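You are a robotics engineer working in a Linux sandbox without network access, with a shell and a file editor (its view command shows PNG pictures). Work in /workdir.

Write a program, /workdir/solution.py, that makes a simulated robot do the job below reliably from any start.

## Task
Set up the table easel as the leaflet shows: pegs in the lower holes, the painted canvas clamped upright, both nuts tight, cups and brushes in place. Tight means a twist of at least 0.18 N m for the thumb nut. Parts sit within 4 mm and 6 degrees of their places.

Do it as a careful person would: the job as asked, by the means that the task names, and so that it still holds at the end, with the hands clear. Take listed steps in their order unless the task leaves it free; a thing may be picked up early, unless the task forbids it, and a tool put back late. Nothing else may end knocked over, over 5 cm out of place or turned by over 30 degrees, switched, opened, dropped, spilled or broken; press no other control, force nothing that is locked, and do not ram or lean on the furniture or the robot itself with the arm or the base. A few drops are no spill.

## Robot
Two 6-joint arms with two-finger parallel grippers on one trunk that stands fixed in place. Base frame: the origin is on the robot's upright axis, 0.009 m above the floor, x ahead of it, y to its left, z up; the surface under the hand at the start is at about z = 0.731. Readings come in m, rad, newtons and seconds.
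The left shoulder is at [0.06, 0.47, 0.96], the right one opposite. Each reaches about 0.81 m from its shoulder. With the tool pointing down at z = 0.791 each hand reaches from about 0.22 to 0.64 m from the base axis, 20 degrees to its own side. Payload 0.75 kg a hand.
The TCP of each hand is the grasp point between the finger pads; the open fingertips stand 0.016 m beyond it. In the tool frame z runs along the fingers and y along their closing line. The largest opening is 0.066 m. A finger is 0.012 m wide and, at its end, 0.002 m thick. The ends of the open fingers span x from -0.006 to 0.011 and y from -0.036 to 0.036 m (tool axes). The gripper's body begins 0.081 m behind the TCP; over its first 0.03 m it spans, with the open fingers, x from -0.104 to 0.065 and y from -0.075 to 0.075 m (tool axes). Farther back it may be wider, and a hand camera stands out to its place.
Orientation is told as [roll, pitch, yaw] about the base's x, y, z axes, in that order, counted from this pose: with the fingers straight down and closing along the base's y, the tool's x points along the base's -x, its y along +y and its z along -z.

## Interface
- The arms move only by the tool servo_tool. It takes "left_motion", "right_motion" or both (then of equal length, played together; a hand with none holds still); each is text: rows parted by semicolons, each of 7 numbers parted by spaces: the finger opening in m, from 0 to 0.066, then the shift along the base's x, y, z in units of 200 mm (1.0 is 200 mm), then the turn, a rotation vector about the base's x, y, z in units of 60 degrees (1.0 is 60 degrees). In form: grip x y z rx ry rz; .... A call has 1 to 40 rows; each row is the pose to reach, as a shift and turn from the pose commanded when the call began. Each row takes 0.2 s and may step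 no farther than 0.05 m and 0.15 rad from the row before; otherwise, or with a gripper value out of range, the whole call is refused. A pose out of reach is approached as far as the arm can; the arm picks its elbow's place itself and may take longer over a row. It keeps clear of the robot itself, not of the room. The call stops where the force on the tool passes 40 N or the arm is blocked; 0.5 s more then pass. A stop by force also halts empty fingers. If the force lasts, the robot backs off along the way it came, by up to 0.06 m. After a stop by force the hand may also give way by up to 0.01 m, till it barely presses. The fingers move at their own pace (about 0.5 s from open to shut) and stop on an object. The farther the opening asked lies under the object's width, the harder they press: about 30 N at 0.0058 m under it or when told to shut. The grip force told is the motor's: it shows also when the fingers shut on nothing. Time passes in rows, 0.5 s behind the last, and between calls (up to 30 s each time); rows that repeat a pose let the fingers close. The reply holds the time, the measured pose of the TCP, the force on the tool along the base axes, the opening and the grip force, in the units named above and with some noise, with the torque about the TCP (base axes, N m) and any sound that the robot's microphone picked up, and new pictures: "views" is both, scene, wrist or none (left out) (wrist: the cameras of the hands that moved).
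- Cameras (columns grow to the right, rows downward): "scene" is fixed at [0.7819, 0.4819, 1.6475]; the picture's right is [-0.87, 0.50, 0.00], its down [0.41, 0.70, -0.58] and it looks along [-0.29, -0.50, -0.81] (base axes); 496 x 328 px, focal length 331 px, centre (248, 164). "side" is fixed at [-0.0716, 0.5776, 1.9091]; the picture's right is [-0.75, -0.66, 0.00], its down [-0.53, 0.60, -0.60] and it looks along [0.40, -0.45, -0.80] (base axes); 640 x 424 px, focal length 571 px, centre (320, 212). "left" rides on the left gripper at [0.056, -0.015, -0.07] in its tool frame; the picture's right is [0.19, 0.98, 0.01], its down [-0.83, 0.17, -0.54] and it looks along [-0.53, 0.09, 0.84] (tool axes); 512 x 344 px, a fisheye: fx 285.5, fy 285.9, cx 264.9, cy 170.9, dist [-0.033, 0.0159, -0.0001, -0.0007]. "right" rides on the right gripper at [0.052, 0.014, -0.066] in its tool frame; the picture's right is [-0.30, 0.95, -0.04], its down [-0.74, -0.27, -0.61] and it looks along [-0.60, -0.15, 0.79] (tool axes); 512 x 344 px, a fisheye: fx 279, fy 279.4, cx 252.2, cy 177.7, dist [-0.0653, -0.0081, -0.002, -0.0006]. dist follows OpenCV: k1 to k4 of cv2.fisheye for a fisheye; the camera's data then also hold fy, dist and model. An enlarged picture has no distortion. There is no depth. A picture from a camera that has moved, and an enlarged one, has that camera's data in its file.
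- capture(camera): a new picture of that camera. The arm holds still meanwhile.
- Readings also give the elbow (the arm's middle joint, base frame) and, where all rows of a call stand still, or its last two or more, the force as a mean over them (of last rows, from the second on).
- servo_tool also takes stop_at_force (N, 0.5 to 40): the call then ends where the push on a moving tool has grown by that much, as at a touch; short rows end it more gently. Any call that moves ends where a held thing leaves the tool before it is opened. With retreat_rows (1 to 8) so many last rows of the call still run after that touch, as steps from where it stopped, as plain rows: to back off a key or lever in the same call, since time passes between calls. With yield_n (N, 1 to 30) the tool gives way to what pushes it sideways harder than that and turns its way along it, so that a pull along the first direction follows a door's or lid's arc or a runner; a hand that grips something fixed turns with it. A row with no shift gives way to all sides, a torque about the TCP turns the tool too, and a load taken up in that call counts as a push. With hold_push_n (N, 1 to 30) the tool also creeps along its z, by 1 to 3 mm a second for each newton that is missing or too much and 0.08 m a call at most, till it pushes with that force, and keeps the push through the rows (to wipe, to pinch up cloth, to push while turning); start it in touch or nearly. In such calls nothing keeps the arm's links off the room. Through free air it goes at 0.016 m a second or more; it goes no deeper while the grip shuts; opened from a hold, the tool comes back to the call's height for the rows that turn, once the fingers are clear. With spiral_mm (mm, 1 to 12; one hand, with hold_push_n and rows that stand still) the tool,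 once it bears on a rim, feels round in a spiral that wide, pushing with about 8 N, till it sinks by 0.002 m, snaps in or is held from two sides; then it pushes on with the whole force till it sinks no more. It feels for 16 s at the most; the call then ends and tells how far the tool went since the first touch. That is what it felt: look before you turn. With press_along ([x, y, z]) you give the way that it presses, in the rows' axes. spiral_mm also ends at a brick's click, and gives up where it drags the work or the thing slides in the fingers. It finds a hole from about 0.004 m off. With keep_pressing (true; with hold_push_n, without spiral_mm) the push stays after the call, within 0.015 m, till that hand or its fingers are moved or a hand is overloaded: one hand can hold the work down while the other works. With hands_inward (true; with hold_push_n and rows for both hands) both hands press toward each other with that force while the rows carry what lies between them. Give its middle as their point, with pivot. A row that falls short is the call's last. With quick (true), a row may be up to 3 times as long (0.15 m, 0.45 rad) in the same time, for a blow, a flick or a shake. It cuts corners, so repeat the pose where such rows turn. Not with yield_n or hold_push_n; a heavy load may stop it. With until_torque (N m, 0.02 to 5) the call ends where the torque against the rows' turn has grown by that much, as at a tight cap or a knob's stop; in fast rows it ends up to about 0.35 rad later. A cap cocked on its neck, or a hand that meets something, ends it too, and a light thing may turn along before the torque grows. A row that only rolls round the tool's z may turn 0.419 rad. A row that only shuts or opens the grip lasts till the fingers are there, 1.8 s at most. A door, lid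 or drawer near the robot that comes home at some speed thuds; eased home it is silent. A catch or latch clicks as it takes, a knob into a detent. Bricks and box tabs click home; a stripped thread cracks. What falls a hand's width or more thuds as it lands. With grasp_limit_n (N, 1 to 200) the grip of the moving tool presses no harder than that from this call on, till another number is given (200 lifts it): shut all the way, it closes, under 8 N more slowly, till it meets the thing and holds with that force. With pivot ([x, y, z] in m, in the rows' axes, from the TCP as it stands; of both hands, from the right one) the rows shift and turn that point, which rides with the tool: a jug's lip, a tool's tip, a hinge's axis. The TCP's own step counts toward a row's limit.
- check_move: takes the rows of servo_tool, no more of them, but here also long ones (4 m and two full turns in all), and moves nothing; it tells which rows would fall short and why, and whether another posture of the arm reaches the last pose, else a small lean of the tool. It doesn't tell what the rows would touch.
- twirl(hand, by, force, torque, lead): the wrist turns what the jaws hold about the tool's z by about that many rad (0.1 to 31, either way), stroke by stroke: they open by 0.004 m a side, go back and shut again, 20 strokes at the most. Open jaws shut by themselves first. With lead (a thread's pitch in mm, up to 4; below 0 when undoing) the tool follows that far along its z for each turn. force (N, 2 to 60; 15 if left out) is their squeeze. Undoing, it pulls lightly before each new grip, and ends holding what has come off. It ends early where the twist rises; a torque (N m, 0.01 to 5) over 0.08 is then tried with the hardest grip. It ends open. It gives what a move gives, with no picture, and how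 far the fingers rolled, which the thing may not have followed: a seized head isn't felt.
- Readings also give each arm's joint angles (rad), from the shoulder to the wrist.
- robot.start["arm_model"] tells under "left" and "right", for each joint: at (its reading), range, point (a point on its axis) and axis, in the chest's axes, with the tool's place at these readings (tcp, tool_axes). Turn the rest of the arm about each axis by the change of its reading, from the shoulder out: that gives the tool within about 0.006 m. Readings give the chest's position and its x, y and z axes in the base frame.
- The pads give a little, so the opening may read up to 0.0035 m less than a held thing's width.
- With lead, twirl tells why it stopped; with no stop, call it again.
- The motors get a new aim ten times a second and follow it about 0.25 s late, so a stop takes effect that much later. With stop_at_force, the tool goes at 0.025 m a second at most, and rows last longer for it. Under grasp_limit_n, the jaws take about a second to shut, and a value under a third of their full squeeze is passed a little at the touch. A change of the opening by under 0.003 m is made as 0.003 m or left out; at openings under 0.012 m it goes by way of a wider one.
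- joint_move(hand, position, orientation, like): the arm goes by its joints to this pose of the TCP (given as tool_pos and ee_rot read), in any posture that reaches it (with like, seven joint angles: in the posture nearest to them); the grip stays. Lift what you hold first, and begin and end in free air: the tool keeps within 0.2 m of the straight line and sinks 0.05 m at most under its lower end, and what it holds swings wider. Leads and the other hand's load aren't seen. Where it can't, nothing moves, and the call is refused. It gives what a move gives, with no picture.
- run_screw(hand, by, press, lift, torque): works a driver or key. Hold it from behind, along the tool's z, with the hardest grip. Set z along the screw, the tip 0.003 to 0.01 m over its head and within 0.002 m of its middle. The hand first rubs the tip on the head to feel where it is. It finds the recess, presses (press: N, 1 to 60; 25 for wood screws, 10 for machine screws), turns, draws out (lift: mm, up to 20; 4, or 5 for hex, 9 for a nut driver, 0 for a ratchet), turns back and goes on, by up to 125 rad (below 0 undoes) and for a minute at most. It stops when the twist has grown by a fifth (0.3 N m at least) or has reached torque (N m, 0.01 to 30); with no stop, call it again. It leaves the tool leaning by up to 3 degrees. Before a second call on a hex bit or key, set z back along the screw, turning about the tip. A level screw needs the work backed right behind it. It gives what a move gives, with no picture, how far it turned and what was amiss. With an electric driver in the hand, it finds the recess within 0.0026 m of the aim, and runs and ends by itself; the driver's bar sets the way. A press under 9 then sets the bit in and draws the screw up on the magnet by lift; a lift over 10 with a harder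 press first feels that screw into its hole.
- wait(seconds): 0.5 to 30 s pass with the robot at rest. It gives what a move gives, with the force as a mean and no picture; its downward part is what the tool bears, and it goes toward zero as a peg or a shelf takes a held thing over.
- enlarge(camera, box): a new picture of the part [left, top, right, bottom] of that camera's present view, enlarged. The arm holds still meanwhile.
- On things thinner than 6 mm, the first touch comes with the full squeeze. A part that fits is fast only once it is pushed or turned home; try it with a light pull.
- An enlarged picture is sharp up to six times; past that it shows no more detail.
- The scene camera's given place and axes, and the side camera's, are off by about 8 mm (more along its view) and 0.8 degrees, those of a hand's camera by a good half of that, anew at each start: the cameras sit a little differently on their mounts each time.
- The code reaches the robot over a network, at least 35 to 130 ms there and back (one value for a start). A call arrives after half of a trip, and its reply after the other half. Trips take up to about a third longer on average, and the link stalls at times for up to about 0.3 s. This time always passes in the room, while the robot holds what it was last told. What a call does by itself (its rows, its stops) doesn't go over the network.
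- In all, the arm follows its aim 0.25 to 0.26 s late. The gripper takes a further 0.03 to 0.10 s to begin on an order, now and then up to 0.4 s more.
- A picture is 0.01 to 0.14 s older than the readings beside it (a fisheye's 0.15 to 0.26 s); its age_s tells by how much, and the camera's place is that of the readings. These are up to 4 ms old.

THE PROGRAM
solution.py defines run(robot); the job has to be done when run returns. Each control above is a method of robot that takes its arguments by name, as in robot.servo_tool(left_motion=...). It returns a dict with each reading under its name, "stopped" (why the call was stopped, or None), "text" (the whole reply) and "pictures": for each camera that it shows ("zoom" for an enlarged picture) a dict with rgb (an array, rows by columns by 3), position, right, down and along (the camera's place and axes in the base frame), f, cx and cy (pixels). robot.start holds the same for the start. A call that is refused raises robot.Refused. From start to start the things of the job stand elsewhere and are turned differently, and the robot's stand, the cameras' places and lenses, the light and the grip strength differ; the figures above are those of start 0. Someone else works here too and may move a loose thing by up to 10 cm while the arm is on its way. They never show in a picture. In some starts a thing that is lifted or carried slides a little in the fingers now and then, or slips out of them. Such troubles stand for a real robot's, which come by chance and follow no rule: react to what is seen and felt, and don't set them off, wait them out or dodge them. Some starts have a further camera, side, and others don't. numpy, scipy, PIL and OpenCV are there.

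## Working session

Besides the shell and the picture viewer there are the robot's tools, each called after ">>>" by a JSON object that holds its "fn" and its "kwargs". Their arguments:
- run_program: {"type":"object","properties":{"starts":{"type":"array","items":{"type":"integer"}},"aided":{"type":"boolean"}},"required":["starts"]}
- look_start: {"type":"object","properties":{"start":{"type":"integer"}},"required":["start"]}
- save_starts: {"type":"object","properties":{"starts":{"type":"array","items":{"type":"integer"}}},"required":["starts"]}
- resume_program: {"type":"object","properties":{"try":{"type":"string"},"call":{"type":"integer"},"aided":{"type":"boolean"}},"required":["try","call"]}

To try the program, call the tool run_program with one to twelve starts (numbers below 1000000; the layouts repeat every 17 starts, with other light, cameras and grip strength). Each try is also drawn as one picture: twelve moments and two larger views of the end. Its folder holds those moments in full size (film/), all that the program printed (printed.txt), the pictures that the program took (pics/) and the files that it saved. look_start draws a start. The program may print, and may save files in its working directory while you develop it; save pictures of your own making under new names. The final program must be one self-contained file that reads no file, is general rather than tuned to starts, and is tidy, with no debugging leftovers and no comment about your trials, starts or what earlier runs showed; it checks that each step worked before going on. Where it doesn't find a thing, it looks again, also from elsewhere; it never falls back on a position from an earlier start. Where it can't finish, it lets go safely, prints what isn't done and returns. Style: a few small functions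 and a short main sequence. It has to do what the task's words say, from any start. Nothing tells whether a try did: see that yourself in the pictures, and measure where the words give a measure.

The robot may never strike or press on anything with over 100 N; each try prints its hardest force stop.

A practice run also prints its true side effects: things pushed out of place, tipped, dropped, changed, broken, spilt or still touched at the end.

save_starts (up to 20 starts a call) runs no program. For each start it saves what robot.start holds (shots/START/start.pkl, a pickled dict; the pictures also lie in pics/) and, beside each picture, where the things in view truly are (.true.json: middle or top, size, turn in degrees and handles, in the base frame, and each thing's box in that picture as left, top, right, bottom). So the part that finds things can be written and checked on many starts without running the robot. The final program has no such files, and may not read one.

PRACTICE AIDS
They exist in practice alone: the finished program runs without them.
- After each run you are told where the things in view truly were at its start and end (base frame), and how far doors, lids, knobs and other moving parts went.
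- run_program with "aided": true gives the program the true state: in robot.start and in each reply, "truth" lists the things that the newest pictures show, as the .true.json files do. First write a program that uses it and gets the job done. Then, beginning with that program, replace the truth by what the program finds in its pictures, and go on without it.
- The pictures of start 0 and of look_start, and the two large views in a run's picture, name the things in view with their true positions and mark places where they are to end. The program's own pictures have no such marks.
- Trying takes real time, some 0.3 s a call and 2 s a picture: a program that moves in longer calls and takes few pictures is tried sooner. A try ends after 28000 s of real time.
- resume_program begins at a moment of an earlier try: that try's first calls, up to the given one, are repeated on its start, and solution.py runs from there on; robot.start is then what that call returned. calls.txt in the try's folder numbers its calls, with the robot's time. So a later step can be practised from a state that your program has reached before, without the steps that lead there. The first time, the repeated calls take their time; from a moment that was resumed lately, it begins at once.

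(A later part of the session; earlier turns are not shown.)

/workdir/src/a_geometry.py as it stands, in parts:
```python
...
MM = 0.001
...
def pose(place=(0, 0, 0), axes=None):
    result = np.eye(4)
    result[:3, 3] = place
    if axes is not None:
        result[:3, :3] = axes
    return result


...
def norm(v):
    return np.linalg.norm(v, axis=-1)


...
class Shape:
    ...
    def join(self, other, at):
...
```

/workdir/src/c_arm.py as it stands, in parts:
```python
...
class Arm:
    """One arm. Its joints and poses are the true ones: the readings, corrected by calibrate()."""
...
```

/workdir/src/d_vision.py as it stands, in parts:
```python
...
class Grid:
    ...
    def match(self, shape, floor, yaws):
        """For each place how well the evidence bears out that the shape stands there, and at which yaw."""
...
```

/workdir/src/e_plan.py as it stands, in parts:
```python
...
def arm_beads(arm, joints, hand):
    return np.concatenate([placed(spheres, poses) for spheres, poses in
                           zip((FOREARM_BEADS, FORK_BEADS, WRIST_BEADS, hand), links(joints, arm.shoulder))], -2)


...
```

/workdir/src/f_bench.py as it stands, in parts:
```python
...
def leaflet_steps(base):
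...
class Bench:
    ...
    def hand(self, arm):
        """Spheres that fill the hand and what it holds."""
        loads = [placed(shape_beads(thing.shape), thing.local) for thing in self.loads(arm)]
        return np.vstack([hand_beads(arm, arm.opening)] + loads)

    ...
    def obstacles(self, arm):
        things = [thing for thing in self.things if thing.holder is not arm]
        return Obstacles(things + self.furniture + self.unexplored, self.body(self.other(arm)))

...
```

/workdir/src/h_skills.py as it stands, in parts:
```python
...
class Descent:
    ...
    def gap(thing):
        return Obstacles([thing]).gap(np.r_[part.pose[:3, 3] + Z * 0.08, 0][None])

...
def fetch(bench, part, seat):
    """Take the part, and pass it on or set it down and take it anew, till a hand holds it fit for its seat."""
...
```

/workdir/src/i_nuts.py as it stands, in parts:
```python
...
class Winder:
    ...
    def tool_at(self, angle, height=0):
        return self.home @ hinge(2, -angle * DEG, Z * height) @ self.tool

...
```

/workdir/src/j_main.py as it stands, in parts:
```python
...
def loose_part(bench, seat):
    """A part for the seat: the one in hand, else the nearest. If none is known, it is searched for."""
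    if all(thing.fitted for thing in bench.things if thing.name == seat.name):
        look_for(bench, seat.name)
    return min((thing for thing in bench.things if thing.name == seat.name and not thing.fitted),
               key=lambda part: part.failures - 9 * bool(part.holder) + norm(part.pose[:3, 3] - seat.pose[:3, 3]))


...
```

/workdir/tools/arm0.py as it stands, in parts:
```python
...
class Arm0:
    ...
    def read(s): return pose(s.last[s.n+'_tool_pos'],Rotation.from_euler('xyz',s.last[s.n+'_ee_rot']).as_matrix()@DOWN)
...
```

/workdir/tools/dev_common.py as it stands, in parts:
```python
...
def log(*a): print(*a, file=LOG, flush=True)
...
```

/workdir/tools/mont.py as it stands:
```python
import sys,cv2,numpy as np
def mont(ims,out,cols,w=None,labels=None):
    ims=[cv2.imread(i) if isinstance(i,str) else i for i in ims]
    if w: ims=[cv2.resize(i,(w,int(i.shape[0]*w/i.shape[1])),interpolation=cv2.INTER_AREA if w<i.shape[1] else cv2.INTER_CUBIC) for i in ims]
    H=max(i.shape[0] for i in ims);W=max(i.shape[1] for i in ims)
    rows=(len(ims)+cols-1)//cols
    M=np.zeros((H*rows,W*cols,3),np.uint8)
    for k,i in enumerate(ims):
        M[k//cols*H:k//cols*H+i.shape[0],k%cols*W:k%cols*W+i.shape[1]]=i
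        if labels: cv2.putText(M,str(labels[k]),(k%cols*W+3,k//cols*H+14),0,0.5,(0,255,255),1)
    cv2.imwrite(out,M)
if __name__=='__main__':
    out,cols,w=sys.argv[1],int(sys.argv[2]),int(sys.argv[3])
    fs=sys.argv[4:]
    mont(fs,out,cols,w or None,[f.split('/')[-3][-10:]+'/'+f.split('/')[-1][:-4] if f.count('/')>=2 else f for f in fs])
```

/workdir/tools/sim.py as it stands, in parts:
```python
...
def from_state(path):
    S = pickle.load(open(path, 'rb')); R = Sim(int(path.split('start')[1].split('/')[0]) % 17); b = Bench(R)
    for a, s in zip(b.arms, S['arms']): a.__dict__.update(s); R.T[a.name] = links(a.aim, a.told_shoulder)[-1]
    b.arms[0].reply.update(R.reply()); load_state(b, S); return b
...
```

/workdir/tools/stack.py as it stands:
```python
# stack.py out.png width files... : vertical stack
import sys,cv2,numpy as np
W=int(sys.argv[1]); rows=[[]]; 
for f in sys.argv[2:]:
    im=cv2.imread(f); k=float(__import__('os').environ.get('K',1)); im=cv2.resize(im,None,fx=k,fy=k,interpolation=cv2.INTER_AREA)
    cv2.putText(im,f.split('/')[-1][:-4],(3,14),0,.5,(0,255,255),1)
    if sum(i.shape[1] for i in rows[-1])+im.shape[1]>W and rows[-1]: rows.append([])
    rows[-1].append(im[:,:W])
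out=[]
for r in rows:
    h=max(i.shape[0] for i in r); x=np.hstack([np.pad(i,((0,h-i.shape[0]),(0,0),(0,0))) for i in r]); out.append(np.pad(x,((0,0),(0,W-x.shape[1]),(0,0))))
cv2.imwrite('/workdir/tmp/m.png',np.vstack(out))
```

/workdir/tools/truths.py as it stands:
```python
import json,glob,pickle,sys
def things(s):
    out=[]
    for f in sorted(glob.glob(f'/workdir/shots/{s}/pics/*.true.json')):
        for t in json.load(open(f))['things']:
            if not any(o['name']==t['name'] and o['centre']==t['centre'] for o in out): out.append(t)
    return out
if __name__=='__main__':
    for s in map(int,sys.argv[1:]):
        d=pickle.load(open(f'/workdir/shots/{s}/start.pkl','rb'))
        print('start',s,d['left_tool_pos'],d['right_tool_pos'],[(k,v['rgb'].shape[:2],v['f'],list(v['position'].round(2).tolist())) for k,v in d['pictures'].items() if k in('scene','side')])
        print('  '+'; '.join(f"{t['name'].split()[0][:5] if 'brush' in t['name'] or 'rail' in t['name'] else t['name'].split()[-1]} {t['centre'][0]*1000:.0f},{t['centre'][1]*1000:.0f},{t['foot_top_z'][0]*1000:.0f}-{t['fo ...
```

```bash
cd /workdir && D=runs/043_start7; sed -n '580,589p;620,629p' $D/calls.txt | tr '\n' ';'; ls $D/pics | grep "left.png\|right.png" | tr '\n' ' '; ls $D/film | tr '\n' ' '; grep -h "check_hold\|line_up.*moved" $D/log.txt | cut -c1-120
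```

```text
580 907.8 s servo_tool;581 908.5 s servo_tool;582 909.3 s joint_move;583 910.1 s servo_tool;584 910.9 s joint_move;585 911.6 s servo_tool;586 912.4 s joint_move;587 913.6 s servo_tool;588 915.4 s servo_tool;589 916.4 s joint_move;620 966.9 s servo_tool;621 967.6 s servo_tool;622 968.4 s joint_move;623 969.5 s servo_tool;624 971.1 s servo_tool;625 972.2 s wait;626 972.2 s capture;627 980.8 s servo_tool;628 981.8 s joint_move;629 983.7 s servo_tool;000_left.png 000_right.png 007_left.png 010_left.png 014_left.png 019_right.png 022_right.png 026_right.png 164_left.png 179_left.png 229_right.png 245_right.png 313_right.png 328_right.png 398_left.png 414_left.png 474_right.png 488_right.png 527_right.png 531_right.png 561_right.png 576_right.png 673_left.png 00_0s.png 01_65s.png 02_113s.png 03_172s.png 04_270s.png 05_377s.png 06_589s.png 07_807s.png 08_1050s.png 09_1227s.png 10_1438s.png 11_1633s.png     0 check_hold upright moved [ 1.1  0.  -0.9  0.1  0.5  0. ] sup 0.86 139
    1 line_up upright moved [-0.1 -0.1  0.1 -0.  -0.1  0. ] sup 0.87 323
    2 line_up upright moved [-0.3  0.6  0.1 -0.  -0.   0. ] sup 0.9 272
    3 check_hold upright moved [ 2.5 -0.2 -0.9 -0.1 -2.4  0. ] sup 0.81 80
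    4 line_up upright moved [-2.3 -0.2  1.2 -0.1  1.3  0. ] sup 0.8 249
    5 line_up upright moved [-0.7  0.4 -4.3 -0.1 -0.3  0. ] sup 0.79 270
    8 check_hold upright moved [ 0.2 -1.4 -0.  -0.9 -0.   0.2] sup 0.81 71
    9 line_up upright moved [ 0.2 -0.1  1.3 -0.5 -0.   0.1] sup 0.7 253
    10 line_up upright moved [-0.3  0.7  0.6 -0.  -0.  -0. ] sup 0.79 260
    11 check_hold cross rail moved [-0.1 -0.6  1.  -0.9  0.1  0. ] sup 0.85 79
    12 line_up cross rail moved [-0.2  0.4 -0.6  1.   0.  -0.2] sup 0.91 471
    13 line_up cross rail moved [-2.   0.   0.2  0.   0.  -0. ] sup 0.76 474
    15 check_hold peg moved [ 0.1 -0.2  0.1  0.4  0.2 -0. ] sup 0.2 2
    16 line_up peg moved [-0.5 -0.2  0.7 -0.   0.  -0. ] sup 0.91 82
    17 line_up peg moved [-0.7  0.6 -0.1 -0.1 -0.2 -0. ] sup 0.82 87
    18 check_hold peg moved [ 0.4 -0.3 -0.2 -0.  -0.2 -0. ] sup 0.76 29
    18 check_hold peg moved [ 0.3 -0.6  0.6 -0.5 -0.9  0. ] sup 0.76 29
    19 check_hold peg moved [-0.2  0.3  0.2 -0.9 -0.3  0. ] sup 0.33 4
    20 line_up peg moved [-1.2 -0.3  0.8  0.1 -1.1  0. ] sup 0.83 103
    21 line_up peg moved [-0.9 -0.1 -0.1  0.   0.   0. ] sup 0.9 106
  TROUBLE [588 t915 cpu115] ('the ledge has slipped from the fingers',) ['<module>', 'run', 'install', 'fetch', 'take', 
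    22 check_hold ledge moved [-0.2 -0.5 -0.1 -0.7  0.1  0. ] sup 0.92 163
```

```bash
cd /workdir && cat tools/sim.py; cat tmp/s3.py
```

```text
# kinematics-only stand-in for the robot
exec(open('/workdir/tools/lib.py').read())
import truths
def log(*a): print(*a, flush=True)
exec(open('/workdir/tools/dev_setup.py').read())
class Sim:
    Refused = RuntimeError
    def __init__(s, n):
        s.start = fake(n).start; s.n = 0; s.t = 0; s.width = {}
        s.T = {h: pose(s.start[h + '_tool_pos'], Rotation.from_euler('xyz', s.start[h + '_ee_rot']).as_matrix() @ TOOL_DOWN) for h in ('left', 'right')}; s.w = dict(left=.066, right=.066)
    def reply(s):
        s.n += 1; r = dict(stopped=None, time_s=s.t)
        for h, T in s.T.items(): r.update({h + '_tool_pos': T[:3, 3], h + '_ee_rot': Rotation.from_matrix(T[:3, :3] @ TOOL_DOWN).as_euler('xyz'), h + '_width': s.w[h]})
        return r
    def servo_tool(s, **k):
        for h in s.T:
            if h + '_motion' in k:
                rows = np.array([r.split() for r in k[h + '_motion'].split(';')], float); d = rows[:, 1:] * np.repeat([.2, np.pi / 3], 3)
                Ts = [s.T[h]] + [nudged(s.T[h], x) for x in d]; st = np.array([twist_to(a, b) for a, b in zip(Ts, Ts[1:])])
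                assert len(rows) <= 40 and norm(st[:, :3]).max() < .05 and norm(st[:, 3:]).max() < .15, st
                s.T[h] = Ts[-1]; s.w[h] = rows[-1, 0] or s.width.get(h, 0); s.t += .5 + .2 * len(rows)
        return s.reply()
    def joint_move(s, hand, position, orientation, like=None):
        s.T[hand] = pose(position, Rotation.from_euler('xyz', orientation).as_matrix() @ TOOL_DOWN); s.t += .8; return s.reply()
    def wait(s, seconds): return s.reply()
Lag.__call__ = lambda s, j, w: np.zeros(6)
Lag.learn = lambda *a: None
class Blank:
    def __init__(s, a): s.pose = a.pose @ a.mount; s.arm = a
Arm.picture = lambda a, box=None: Blank(a)
Bench.zoom = lambda b, a, p: Blank(a)
class Good:
    def __init__(s, t): s.pose, s.support = t.pose, 1
Bench.refit = lambda b, t, *a, **k: Good(t)
Bench.register = lambda *a: None
_take = take
def take(bench, arm, part, grip, at): arm.robot.width[arm.name] = grip.width; return _take(bench, arm, part, grip, at)
_plan = Plan.__init__
def plan_init(p, b, part, seat):
    t = time.time(); _plan(p, b, part, seat); a, g = p.holds[p.first]; m = p.moves.get(p.first, [None])[0]
    if VERBOSE: log('  plan', part.name, round(p.cost, 2), a.name, 'pad', carry(g.tool, PAD) / MM, 'z', g.tool[:3, 2], 'y', g.tool[:3, 1], 'seat' if m is seat else 'stand' if isinstance(m, Seat) else m, round(time.time() - t, 1), 's')
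Plan.__init__ = plan_init
VERBOSE = True
def from_state(path):
    S = pickle.load(open(path, 'rb')); R = Sim(int(path.split('start')[1].split('/')[0]) % 17); b = Bench(R)
    for a, s in zip(b.arms, S['arms']): a.__dict__.update(s); R.T[a.name] = links(a.aim, a.told_shoulder)[-1]
    b.arms[0].reply.update(R.reply()); load_state(b, S); return b
def locate(b, part): b.look_twice(b.arm_for(part), part.corners(0.012), [part])
def from_truth(n):
    R = Sim(n); b = Bench(R); tr = truths.things(n)
    base = next(t for t in tr if t['name'] == 'easel base'); b.floor = base['foot_top_z'][0]; b.base.pose = shifted(true_pose(base), Z * FEET * MM)
    mat = pickle.load(open('/workdir/tmp/mats.pkl', 'rb'))[n] if n != 13 else flat_pose(.46, .05, b.floor, 0)
    b.mat = Thing('mat', MAT, mat); b.furniture = [b.mat] + b.furniture + surroundings(mat); b.unexplored = []
    b.things = [b.base] + [Thing(kind_of(t['name']), SHAPES[kind_of(t['name'])], true_pose(t)) for t in tr if kind_of(t['name']) in SHAPES]
    return b
_lower = lower
def lower(arm, part, seat, at): _lower(arm, part, seat, at); arm.slide(at @ inverse(part.local))
def upto(n, k):
    b = from_truth(n); S = leaflet_steps(b.base)
    for j, seat in enumerate(S[:k + 1]):
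        if j == 9: nut0 = next(t for t in b.things if t.name == 'nut').pose
        if j == 10: b.things.append(Thing('nut', SHAPES['nut'], nut0))
        part = loose_part(b, seat)
        if j < k: part.holder, part.local, part.fitted = b.base, seat.local, True
    return b, part, S[k]
exec(open('/workdir/tools/sim.py').read())
VERBOSE=len(sys.argv)==2
_pi=Plan.__init__; PL=[]
def pi(p,b,part,seat): _pi(p,b,part,seat); PL.append(p)
Plan.__init__=pi
Bench.look=lambda b,a,*x,**k: Blank(a)
for n in map(int,sys.argv[1:]):
    b=from_truth(n); t0=time.time(); out=[]
    for k,seat in enumerate(leaflet_steps(b.base)):
        if k==9: nut0=next(t for t in b.things if t.name=='nut').pose
        if k==10: b.things.append(Thing('nut',SHAPES['nut'],nut0))
        PL[:]=[]; part=loose_part(b,seat)
        try:
            part=install(b,seat,2); note=f'{PL[0].cost:.1f}'+'+'*(len(PL)-2)
            if seat.name=='nut': w=Winder(b,part,seat.pose@pose(-Z*THREAD)); w.leave(); note+=f'({w.arm.name[0]}{w.span}/{np.arccos(-w.tool[2,2])/DEG:.0f})'
        except Trouble as e:
            note=f'[{seat.name}: {e}]'; part.holder,part.local,part.fitted=b.base,seat.local,True
        out.append(note)
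    print(n,' '.join(out),round(time.time()-t0),'s',b.arms[0].robot.n,flush=True)
```

```bash
cd /workdir && D=runs/043_start7; ls $D/pics | grep png | awk -F_ '$1>620 && $1<690' | tr '\n' ' '; python tools/mont.py tmp/m.png 3 440 $D/pics/673_left.png $(ls $D/pics/*.png | awk -F'[/_]' '($5>620 && $5<626) || ($5>655 && $5<667)') $D/film/08*
```

```text
622_zoom.png 625_zoom.png 638_zoom.png 641_zoom.png 644_zoom.png 647_zoom.png 650_zoom.png 653_zoom.png 657_zoom.png 660_zoom.png 663_zoom.png 666_zoom.png 673_left.png 678_zoom.png 681_zoom.png 685_zoom.png 688_zoom.png 
```

View /workdir/tmp/m.png

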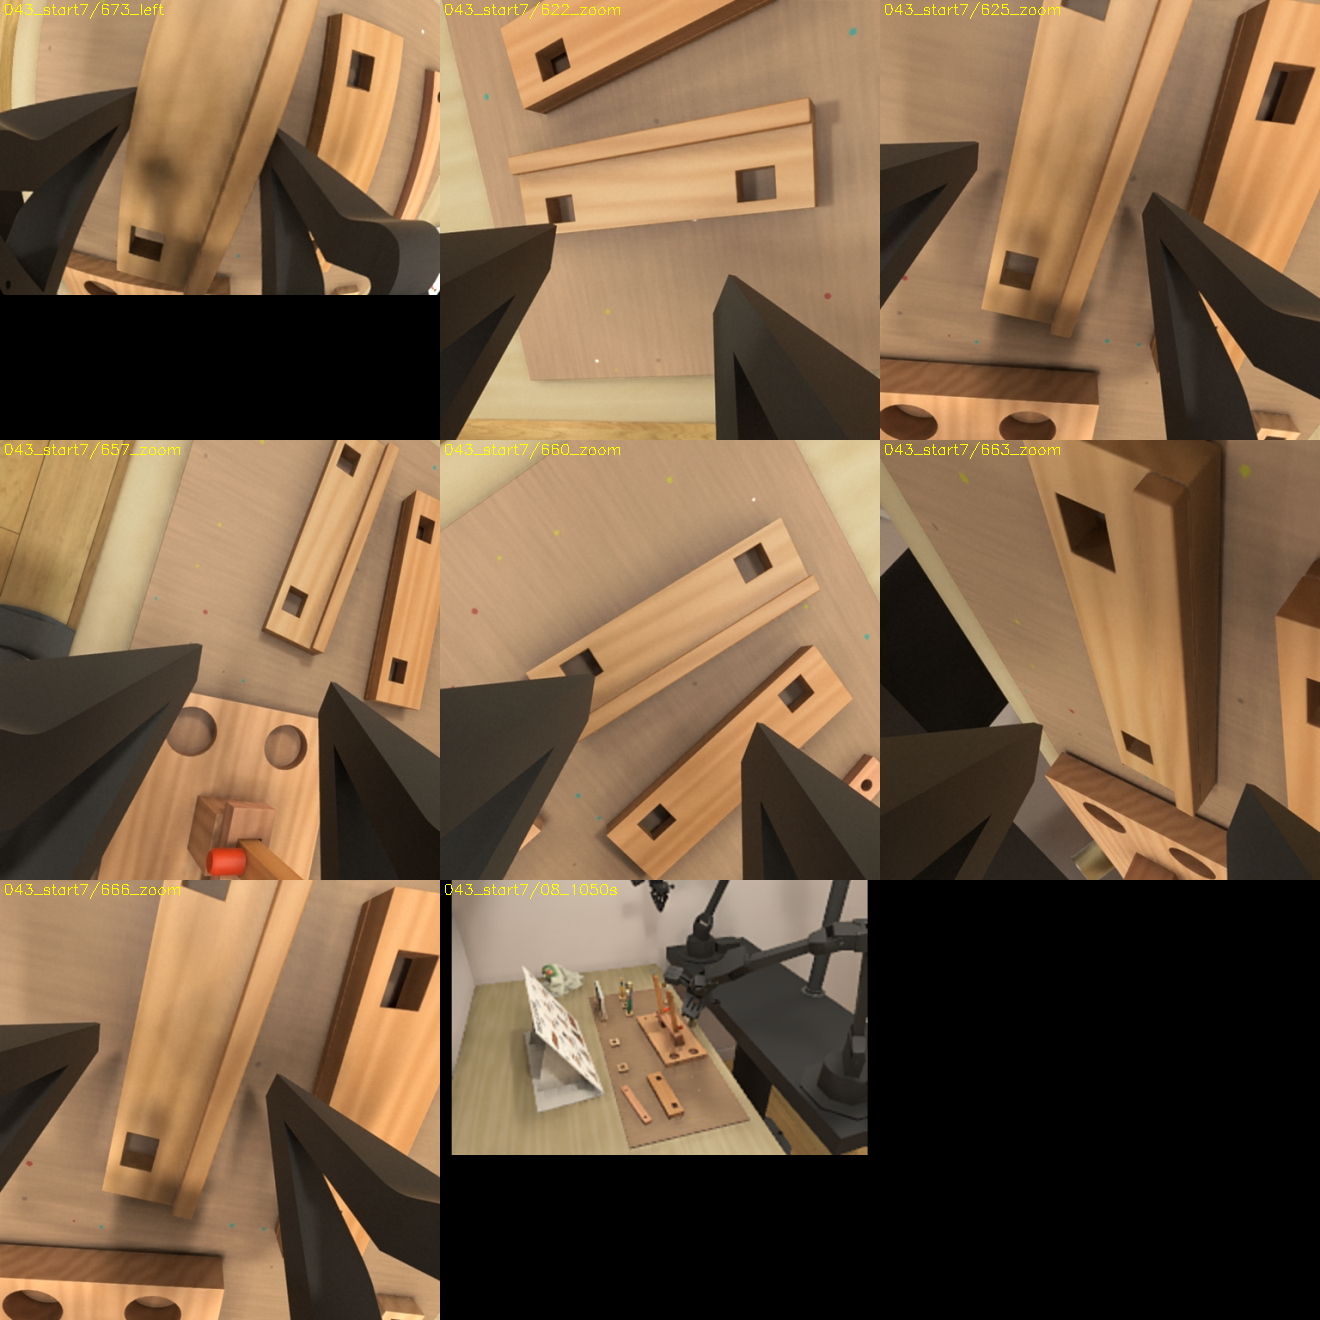

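```bash
cd /workdir && cat > tmp/s8.py <<'E'
exec(open('/workdir/tools/sim.py').read())
b=from_state('runs/043_start7/state_s5.pkl'); S=leaflet_steps(b.base); seat=S[5]; part=loose_part(b,seat)
_s=Arm.send
def send(a,aims,**k):
    if part.holder is a and len(aims)>6:
        ob=b.obstacles(a); print(a.name,len(aims))
        for i,q in enumerate(aims):
            T=a.tool_at(q+a.offsets); P=T@part.local
            if i%2==0: print(i+1,P[:3,3],'toolz',T[:3,2],'ledge x',P[:3,0],'gap',round(float(ob.gap(arm_beads(a,q+a.offsets,b.hand(a))))/MM))
    return _s(a,aims,**k)
Arm.send=send
fetch(b,part,seat); print(b.mat.pose[:3,3],b.floor)
E
python tmp/s8.py 2>&1 | head -30
```

```text
  plan ledge 3.44 left pad [0. 0. 9.] z [ 0.21  0.   -0.98] y [-0. -1. -0.] 611 5.2 s
  plan ledge 3.05 left pad [0. 0. 9.] z [ 0.21 -0.   -0.98] y [-0. -1. -0.] 612 4.8 s
left 20
1 [0.41 0.26 0.8 ] toolz [ 0.04  0.16 -0.99] ledge x [-0.01  1.   -0.05] gap 45
3 [0.42 0.22 0.84] toolz [ 0.09  0.05 -0.99] ledge x [-0.24  0.96 -0.18] gap 44
5 [0.42 0.19 0.88] toolz [ 0.14 -0.05 -0.99] ledge x [-0.44  0.84 -0.32] gap 44
7 [0.41 0.16 0.93] toolz [ 0.17 -0.17 -0.97] ledge x [-0.6   0.67 -0.44] gap 39
9 [0.4  0.13 0.98] toolz [ 0.2  -0.28 -0.94] ledge x [-0.73  0.45 -0.51] gap 34
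11 [0.38 0.1  1.03] toolz [ 0.21 -0.4  -0.89] ledge x [-0.82  0.22 -0.52] gap 55
13 [0.36 0.08 1.09] toolz [ 0.21 -0.51 -0.83] ledge x [-0.88 -0.01 -0.47] gap 97
15 [0.34 0.06 1.12] toolz [ 0.18 -0.59 -0.79] ledge x [-0.92 -0.2  -0.33] gap 122
17 [0.33 0.03 1.12] toolz [ 0.13 -0.64 -0.76] ledge x [-0.92 -0.36 -0.13] gap 117
19 [ 0.31 -0.01  1.12] toolz [ 0.08 -0.68 -0.73] ledge x [-0.86 -0.5   0.08] gap 106
  plan ledge 0.24 right pad [78. -0.  9.] z [-0.87  0.   -0.5 ] y [ 0. -1. -0.] seat 0.0 s
[0.45 0.01 0.74] 0.7403537385124871
```

```bash
cd /workdir && sed -n '/^STEP 1 /,/^STEP 2/p' runs/043_start4/log.txt | grep -v "register\|locate\|find_base" | cut -c1-150; sed -n '/^STEP 1 /,/TROUBLE/p' runs/043_start7/log.txt | grep  "plan\|sink" | cut -c1-150;  sed -n '/^STEP 13/,/^STEP 14/p' runs/043_start2/log.txt | grep  "plan\|sink" | cut -c1-150; grep -h "sink.*\] \(10\|12\|25\) \[" runs/043_start[023]/log.txt | cut -c1-150
```

```text
STEP 1 upright [203 t375 cpu82]
  plan [210 t387 cpu83] upright 1.47 left pad [ 0.  0. 70.] z [ 0.   -0.74 -0.67] y [1. 0. 0.] seat
    5 take upright moved [ 1.5  0.8  4.8  0.2 -0.2  0.2] sup 0.81 295
    6 check_hold upright moved [ 1.6  0.1  0.   0.3 -1.2 -0. ] sup 0.59 131
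  plan [220 t399 cpu84] upright 0.27 left pad [ 0.  0. 70.] z [ 0.   -0.74 -0.67] y [1. 0. 0.] seat
    7 line_up upright moved [-1.  -0.8  0.9 -0.3 -0.4  0.2] sup 0.64 334
    8 line_up upright moved [-0.  -0.2 -0.4 -0.   0.   0. ] sup 0.82 292
    sink [0. 0.] 0 [-0.1  0.4 38.9] -> [0.6 0.7 5.7] [ 0.6  0.1 -0.2] F [-2. -2.  7.] w 16.8 33.0 [247 t440 cpu86]
    sink [0. 0.] 12 [0.6 0.7 5.7] -> [1.5 1.4 4.7] [ 0.9 -0.2 -0.2] F [-0. -3. 21.] w 16.9 32.9 [248 t441 cpu86]
    sink [0. 0.] 25 [1.5 1.4 4.7] -> [ 0.4 -3.3 -9.9] [-0.2  0.4 -0.2] F [ 6.  2. 22.] w 16.9 33.3 [249 t442 cpu86]
    9 misplacement upright moved [-3.9 -1.3 -0.8 -0.1  1.3  1.8] sup 0.45 607
    10 misplacement upright moved [ 1.   0.7  0.4 -0.4  0.1  0.1] sup 0.59 521
  MISPLACED upright [-0.1 -2.3 -9.3] tilt 0.3
    11 misplacement upright moved [ 3.8  0.2  0.2  0.  -0.8 -0.6] sup 0.56 540
  MISPLACED upright [ 0.2  1.5 -8.5] tilt 0.4
  TROUBLE [276 t476 cpu90] ('the upright does not sit right',) ['_run_module_as_main', '_run_code', '<module>', 'run', 'install', 'confirm']
  plan [288 t492 cpu93] upright 0.99 right pad [ 0.  0. 70.] z [ 0.    0.87 -0.5 ] y [-1. -0. -0.] seat
    12 take upright moved [-0.4  0.3  1.3 -0.  -0.   0. ] sup 0.78 258
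    13 check_hold upright moved [-2.2 -0.1  1.6 -0.4  3.1 -0. ] sup 0.53 148
  plan [300 t512 cpu93] upright 0.25 right pad [ 0.  0. 70.] z [ 0.    0.87 -0.5 ] y [-1. -0. -0.] seat
    14 line_up upright moved [ 0.7  0.1  0.5 -0.   0.2 -0. ] sup 0.62 339
    15 line_up upright moved [-0.1 -0.2  0.4  0.   0.  -0. ] sup 0.79 273
    sink [0. 0.] 0 [-0.1 -0.  38.3] -> [-0.4  1.1 27.2] [ 0.5 -0.2  0.3] F [ 1. -3.  5.] w 16.8 32.5 [324 t550 cpu96]
    sink [0. 0.] 12 [-0.4  1.1 27.2] -> [ 1.4 -2.7 -7.2] [-1.1 -0.2 -0.2] F [-0.  0.  9.] w 16.8 33.1 [326 t552 cpu96]
    16 misplacement upright moved [ 2.2 -0.2  0.1  0.2 -0.7 -0.9] sup 0.61 472
  MISPLACED upright [ 1.9 -0.6 -6.7] tilt 0.5
    17 misplacement upright moved [-1.8  1.1 -1.4  0.1  0.5 -0.2] sup 0.66 690
  MISPLACED upright [-0.2 -0.8 -8.2] tilt 1.0
  TROUBLE [347 t580 cpu99] ('the upright does not sit right',) ['_run_module_as_main', '_run_code', '<module>', 'run', 'install', 'confirm']
  plan [355 t595 cpu100] upright 0.98 right pad [ 0.  0. 70.] z [ 0.   -0.87 -0.5 ] y [1. 0. 0.] seat
    17 take upright moved [-0.5  0.6  0.9  0.  -0.  -0. ] sup 0.82 258
    18 check_hold upright moved [ 0.4  0.2  1.2 -0.   0.3 -0. ] sup 0.45 144
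  plan [374 t622 cpu100] upright 0.25 right pad [ 0. -0. 70.] z [ 0.   -0.87 -0.5 ] y [1. 0. 0.] seat
    19 line_up upright moved [ 1.5  0.4  0.7  0.1 -1.2  0. ] sup 0.63 326
    20 line_up upright moved [ 0.5 -0.1  2.3  0.1 -0.2 -0. ] sup 0.73 253
    sink [0. 0.] 0 [-0.  -0.1 37.8] -> [-0.5  0.8 12.1] [ 0.5 -0.5  0.3] F [ 1. -3.  5.] w 16.8 33.0 [403 t665 cpu104]
    sink [0. 0.] 12 [-0.5  0.8 12.1] -> [ 0.8 -2.3 -5. ] [-0.5 -0.5 -0. ] F [-0.  2. 11.] w 16.8 33.1 [404 t666 cpu104]
    21 misplacement upright moved [ 1.7 -0.4 -2.1 -0.3 -0.8 -0. ] sup 0.44 543
    22 misplacement upright moved [ 0.4  0.7 -0.8  0.1 -0.6 -0. ] sup 0.52 639
  MISPLACED upright [ 0.1 -1.7 -5.8] tilt 0.5
    23 misplacement upright moved [ 1.8 -0.1  5.2  0.3  0.7 -0.4] sup 0.85 545
  MISPLACED upright [ 0.  -0.1 -0.2] tilt 0.6
STATE s2 call 428 time 698.6
STEP 2 cross rail [428 t699 cpu107]
  plan [190 t356 cpu77] upright 1.16 right pad [ 0.  0. 70.] z [ 0.   -0.74 -0.67] y [1. 0. 0.] seat
  plan [200 t366 cpu77] upright 0.2 right pad [ 0. -1. 71.] z [-0.   -0.71 -0.7 ] y [ 1. -0. -0.] seat
    sink [0. 0.] 0 [ 0.3  0.4 39. ] -> [-0.5  1.6 15.9] [ 0.7 -0.1  0.6] F [ 2. -6. 11.] w 16.9 27.7 [229 t413 cpu80]
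    sink [0. 0.] 12 [-0.5  1.6 15.9] -> [ 0.9 -1.5 -5.8] [-0.  -0.5  0.2] F [ 2. -2. 16.] w 16.9 28.2 [231 t415 cpu80]
  plan [1431 t2440 cpu192] yellow brush 0.82 right pad [-1.  0. 31.] z [-0.21  0.   -0.98] y [0. 1. 0.] seat
  plan [1441 t2452 cpu193] yellow brush 0.26 right pad [-1. -0. 31.] z [-0.2   0.   -0.98] y [0. 1. 0.] seat
    sink [0. 0.] 0 [-0.1  0.4 17.6] -> [-0.8  0.9 13. ] [ 0.1  0.3 -0.2] F [ 0. -1.  7.] w 10.6 27.2 [1470 t2492 cpu195]
    sink [1.4 0. ] 0 [ 1.3  0.5 16.6] -> [ 0.3  0.2 12.6] [0.1 0.3 0.1] F [-0.  0.  5.] w 10.6 26.4 [1474 t2496 cpu195]
    sink [-1.4  0. ] 0 [-1.8 -0.1 15.8] -> [-1.7  0.7  6.4] [ 0.   0.3 -0. ] F [ 3. -1. 12.] w 10.6 27.1 [1479 t2500 cpu195]
    sink [-1.4  0. ] 10 [-1.7  0.7  6.4] -> [ 2.7 -0.2 -7.5] [-0.1 -0.4 -0.2] F [-2.  2. 10.] w 10.6 26.6 [1480 t2501 cpu195]
    sink [0. 0.] 10 [ 1.2 -0.1  3. ] -> [-0.4 -1.3  2.2] [-0.4 -0.6 -0. ] F [-1. -1. 17.] w 21.2 30.2 [763 t1241 cpu145]
    sink [0. 0.] 10 [1.2 1.1 8.2] -> [-0.3 -0.2 -2.8] [ 0.   0.3 -0. ] F [4. 4. 8.] w 32.8 13.0 [1357 t2345 cpu174]
    sink [-1.4  0. ] 12 [ 0.2  1.1 13.4] -> [ 0.8  0.3 -0.4] [ 0.   0.3 -0.7] F [-1. -3. 19.] w 16.8 27.1 [226 t418 cpu89]
    sink [0. 0.] 10 [  1.4   1.6 179.5] -> [  1.3   0.9 179. ] [ 0.2 -0.9  0.3] F [ 0.  1. 19.] w 27.1 27.6 [333 t576 cpu103]
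    sink [-1.4  0. ] 10 [-1.7  0.7  6.4] -> [ 2.7 -0.2 -7.5] [-0.1 -0.4 -0.2] F [-2.  2. 10.] w 10.6 26.6 [1480 t2501 cpu195]
    sink [0. 0.] 12 [ 0.4  1.1 26.8] -> [ 0.2  1.3 26.9] [ 0.9  0.4 -0.5] F [-1. -3. 19.] w 16.7 33.1 [176 t351 cpu79]
    sink [0. 0.] 25 [ 0.2  1.3 26.9] -> [-1.4 -6.  -1.8] [-0.3  0.7  0.2] F [ 0. -3. 25.] w 16.7 32.9 [178 t353 cpu79]
    sink [0. 0.] 12 [-0.6  0.6 21.6] -> [ 1.3 -3.2  0.3] [ 0.  -0.3 -0. ] F [ 7. -9. 22.] w 16.7 32.9 [242 t453 cpu83]
```

```bash
cd /workdir && cat > tmp/big.py <<'E'
import re,glob,sys,numpy as np
for d in sorted(sum([glob.glob(f'runs/{a}_*') for a in sys.argv[1:]],[])):
    for l in open(d+'/log.txt'):
        m=re.match(r'\s+\d+ (check_hold|line_up|inspect|take|locate) (.*) moved \[(.*?)\] sup (\S+) (\d+)',l)
        if m:
            v=np.array(m[3].split(),float)
            if np.linalg.norm(v[:3])>4.2 or (np.abs(v[3:5]).max()>3.5 and m[1]!='locate') or (float(m[4])<.5 and int(m[5])>30): print(d[5:],l.strip()[:110])
E
python tmp/big.py 041 043
```

```text
041_start14 0 take upright moved [ 4.9 -1.  -4.4  0.   0.2  0. ] sup 0.85 284
041_start14 1 check_hold upright moved [-4.3 -0.3 -0.5 -0.1  2.9 -0. ] sup 0.5 101
041_start14 2 line_up upright moved [-5.2 -0.9  0.4 -0.   0.   0.5] sup 0.8 269
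041_start14 24 line_up canvas moved [ 0.7 -5.4 -1.3 -2.9 -0.3 -0.4] sup 0.87 387
041_start8 20 check_hold canvas moved [-0.3 -5.8  0.5 -3.6  0.2  0. ] sup 0.45 46
043_start0 4 take upright moved [ 1.8  0.4  5.1  0.   0.2 -0.1] sup 0.87 310
043_start0 5 check_hold upright moved [-0.4  0.4  0.7 -0.1  0.5 -0. ] sup 0.42 140
043_start0 26 take canvas moved [-1.   4.4  0.6 -0.  -0.1  0.1] sup 0.63 140
043_start0 37 line_up head rail moved [ 0.9 -1.5 -0.1 -0.8 -0.1  0.2] sup 0.41 399
043_start0 38 line_up head rail moved [ 0.5 -1.8  0.4 -0.8 -0.1  0.1] sup 0.42 371
043_start0 39 line_up head rail moved [ 1.3 -4.4  1.   0.6 -0.2  0.2] sup 0.74 341
043_start1 5 check_hold upright moved [-2.   0.9 -1.1  0.   0.4 -0. ] sup 0.32 152
043_start2 9 line_up cross rail moved [-1.8 -3.7 -1.5  4.3  0.5 -0.6] sup 0.52 501
043_start2 27 check_hold canvas moved [-0.  -0.4  0.1 -0.2  0.1 -0.2] sup 0.28 35
043_start2 32 locate canvas moved [ 9.5 12.9 -7.1  1.3 -3.8  0.4] sup 0.54 220
043_start2 33 take canvas moved [-2.3 -1.   0.1  0.  -0.4 -0.1] sup 0.45 55
043_start2 34 check_hold canvas moved [ 0.6 -0.6  0.6 -0.4 -0.   0.1] sup 0.44 35
043_start2 35 line_up canvas moved [  0.7 -11.4   5.   -2.3  -0.    0.4] sup 0.75 238
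043_start2 61 line_up yellow brush moved [-0.3 -0.9  0.   5.9  0.2 -0.3] sup 0.78 90
043_start3 4 check_hold upright moved [-2.4  0.3  0.8  0.1  1.2 -0. ] sup 0.49 133
043_start3 19 take ledge moved [-3.6 -0.6  2.7  0.2  0.   0. ] sup 0.18 177
043_start3 20 locate ledge moved [-0.4  0.1  0.1  0.  -0.  -0.1] sup 0.06 648
043_start3 21 locate ledge moved [-1.8  0.   0.3  0.5 -0.2  0.3] sup 0.13 600
043_start3 25 check_hold canvas moved [ 0.5  3.7  0.1  2.3 -0.2 -0. ] sup 0.33 37
043_start3 30 locate canvas moved [ 0.2  0.7 -0.4 -0.1 -0.  -0.8] sup 0.38 153
043_start3 31 locate canvas moved [ 0.5  1.  -0.7 -0.   0.  -0.6] sup 0.46 179
043_start4 5 take upright moved [ 1.5  0.8  4.8  0.2 -0.2  0.2] sup 0.81 295
043_start4 18 check_hold upright moved [ 0.4  0.2  1.2 -0.   0.3 -0. ] sup 0.45 144
043_start4 37 check_hold canvas moved [-0.1  0.3  0.5  0.4  0.   0. ] sup 0.48 76
043_start4 44 locate canvas moved [10.8 -0.3  0.7  3.1  0.2  0.7] sup 0.45 357
043_start7 5 line_up upright moved [-0.7  0.4 -4.3 -0.1 -0.3  0. ] sup 0.79 270
043_start7 8 locate upright moved [ 0.9  1.1  5.5 -0.6  0.3 -8.4] sup 0.85 642
043_start7 25 locate ledge moved [-0.3  4.4 -2.8  3.2 -1.9  0.4] sup 0.46 234
043_start7 26 locate ledge moved [-0.3  0.7  0.5  0.1  0.7  0.2] sup 0.45 246
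043_start7 32 locate ledge moved [ 7.3 -5.5 -3.6 -1.7  1.2 -3. ] sup 0.49 199
043_start7 35 locate ledge moved [-0.2 -0.7 -0.1  0.1  0.4  0.1] sup 0.45 254
043_start7 36 locate ledge moved [-3.5 -1.   0.8  3.6 -7.   0.4] sup 0.46 239
043_start7 38 locate ledge moved [-1.5 -0.3  0.2 -0.6 -0.  -0.3] sup 0.45 427
```

```bash
cd /workdir && K=0.8 python tools/stack.py 1420 runs/043_start3/v028* runs/043_start3/v029* runs/043_start4/v04[01]* runs/043_start2/v03[01]*; grep -h "misplacement canvas\|MISPLACED canvas" runs/043*/log.txt | cut -c1-100
```

```text
    30 misplacement canvas moved [ 1.   0.9  0.1 -0.1 -0.3  1.2] sup 0.38 464
    31 misplacement canvas moved [ -5.2  -0.1   1.5   3.3  -2.2 -11.1] sup 0.44 445
    32 misplacement canvas moved [ 0.6 -0.8 -0.8 -1.2  9.6 -0. ] sup 0.79 315
  MISPLACED canvas [ 1.6  1.1 -0.9] tilt 0.4
    30 misplacement canvas moved [-6.6  3.  -6.5  0.1  5.8  0.4] sup 0.57 229
  MISPLACED canvas [-1.8 -5.4 -7.8] tilt 0.7
    31 misplacement canvas moved [ 1.2 -1.8  7.5  0.4  3.8  0.2] sup 0.7 176
  MISPLACED canvas [-0.8 -5.2 -0.2] tilt 3.2
    37 misplacement canvas moved [ 0.2 13.7 -1.7 -2.5  2.6 -0.1] sup 0.32 203
    38 misplacement canvas moved [ 0.2  0.5 -1.4 -0.2  1.6 -3.2] sup 0.74 185
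  MISPLACED canvas [ 0.4  0.3 -1.5] tilt 0.6
    28 misplacement canvas moved [ 4.5 -2.6  0.9  2.7 -2.   3.4] sup 0.47 168
  MISPLACED canvas [-0.2  5.3  1.3] tilt 8.5
    29 misplacement canvas moved [-0.   0.8 -0.1 -2.6 -0.2 -2.5] sup 0.55 286
  MISPLACED canvas [-0.3  5.2  1.2] tilt 8.3
    42 misplacement canvas moved [ 0.1  1.5 -0.7  0.3 -0.   0.1] sup 0.47 369
  MISPLACED canvas [-0.9  0.   0.7] tilt 6.5
    43 misplacement canvas moved [ 0.4 26.9 -1.8 -1.8  5.1  0.3] sup 0.53 336
  MISPLACED canvas [-28.    3.8  -0.3] tilt 1.7
    25 misplacement canvas moved [ 0.5 -2.  -1.5 -0.5  1.9  0.1] sup 0.75 374
  MISPLACED canvas [ 0.5  1.2 -0.4] tilt 0.5
    24 misplacement canvas moved [-1.  -1.9 -1.1 -1.1 -0.1  1. ] sup 0.41 167
    25 misplacement canvas moved [-2.7 -3.   2.  -0.6  0.5 -0. ] sup 0.61 198
  MISPLACED canvas [-0.1 -0.4  2.7] tilt 2.1
```

View /workdir/tmp/m.png

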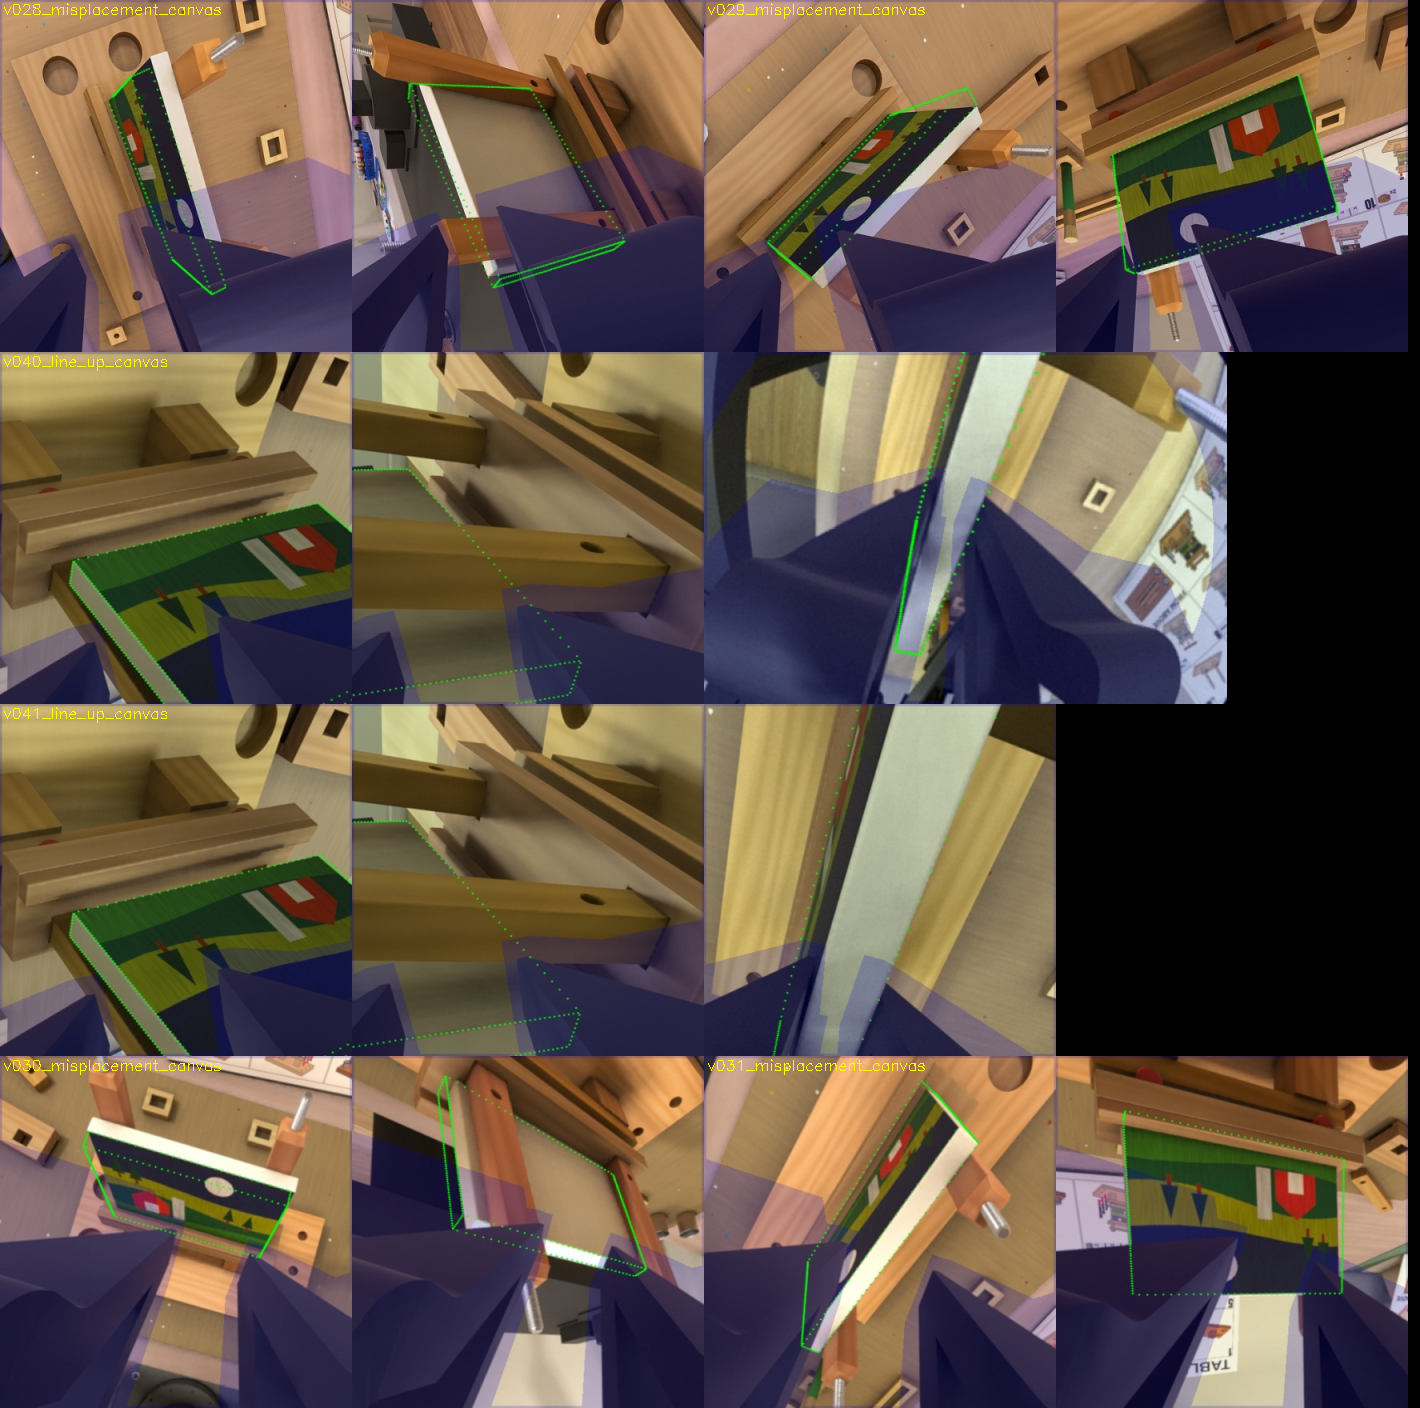

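```bash
cd /workdir && cat > tools/sups.py <<'E'
import re,glob,sys,numpy as np,collections
D=collections.defaultdict(lambda: collections.defaultdict(list))
for d in sorted(sum([glob.glob(f'runs/{a}_*') for a in sys.argv[1:]],[])):
    for l in open(d+'/log.txt'):
        if 'thud' in l: break
        m=re.match(r'\s+\d+ (\w+) (.*) moved \[(.*?)\] sup (\S+) (\d+)',l)
        if m: D[m[2].split()[-1] if 'brush' in m[2] else m[2]][m[1]].append(float(m[4]))
        m=re.match(r'\s+likeliest (.*) \(\w+,\) (\S+)',l)
        if m: D[m[1].split()[-1] if 'brush' in m[1] else m[1]]['likeliest'].append(float(m[2]))
for n in D: print(n,' '.join(f"{k[:6]}({len(v)}):"+'/'.join(f'{x*100:.0f}' for x in sorted(v)[:3]+[np.median(v)]) for k,v in sorted(D[n].items())))
E
python tools/sups.py 041 042 043; python - <<'E'
import sys; sys.path.insert(0,'/workdir/tools')
import truths
print([ [t['tilt'] for t in truths.things(n) if 'canvas' in t['name']] for n in range(17)])
E
K=0.8 python tools/stack.py 1420 runs/043_start0/v037* runs/043_start0/v039* runs/043_start2/v009* 
```

```text
canvas check_(12):28/33/44/51 inspec(3):62/81/86/81 likeli(19):25/26/27/72 line_u(18):61/62/66/76 locate(13):38/45/46/76 mispla(16):32/38/41/54 search(8):21/25/26/28 take(12):45/61/61/73
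ledge check_(16):77/83/83/88 inspec(7):53/77/82/85 likeli(13):61/72/83/93 line_u(16):62/70/73/82 locate(13):6/13/74/87 mispla(8):72/83/84/85 search(1):85/85 take(18):18/64/80/88
clamp check_(6):88/89/90/91 likeli(11):66/71/89/91 line_u(12):56/66/75/81 locate(6):85/87/92/92 mispla(6):60/64/80/82 search(1):90/90 take(6):91/95/95/96
cross rail check_(11):70/80/84/85 inspec(1):92/92 likeli(12):70/80/86/88 line_u(20):52/52/55/87 locate(11):69/91/91/93 mispla(10):72/74/82/90 take(12):90/91/91/92
upright check_(25):32/42/45/62 likeli(22):72/72/73/82 line_u(50):56/57/58/76 locate(26):50/65/67/80 mispla(31):43/44/45/65 take(25):53/69/74/87
cup check_(15):70/71/77/81 likeli(22):51/55/57/70 line_u(18):73/77/86/88 locate(12):87/89/91/92 mispla(9):87/87/88/90 search(11):84/87/91/93 take(12):81/83/83/88
head rail check_(7):51/70/75/76 likeli(11):67/70/76/87 line_u(16):41/42/68/76 locate(7):57/88/89/92 mispla(8):44/49/65/71 search(1):92/92 take(7):59/86/91/93
brush check_(15):11/43/58/76 inspec(2):82/92/87 likeli(33):60/61/63/80 line_u(24):60/68/70/82 locate(13):64/71/86/90 mispla(12):70/82/86/90 search(6):69/92/92/92 take(15):68/70/76/88
nut __init(21):45/52/72/84 check_(14):52/63/66/75 likeli(22):44/48/60/72 line_u(20):60/64/64/78 locate(12):66/67/69/88 mispla(31):37/50/51/84 search(8):77/85/85/88 take(12):81/82/85/86
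peg check_(28):0/11/20/64 likeli(29):25/29/31/73 line_u(36):69/72/72/85 locate(28):73/78/79/88 mispla(18):77/78/79/88 search(11):72/86/87/90 take(23):68/69/70/85
base find_b(130):59/66/66/88
[[0], [0], [0], [0], [0], [0], [0], [0], [0], [0], [0], [0], [0], [0], [0], [0], [0]]
```

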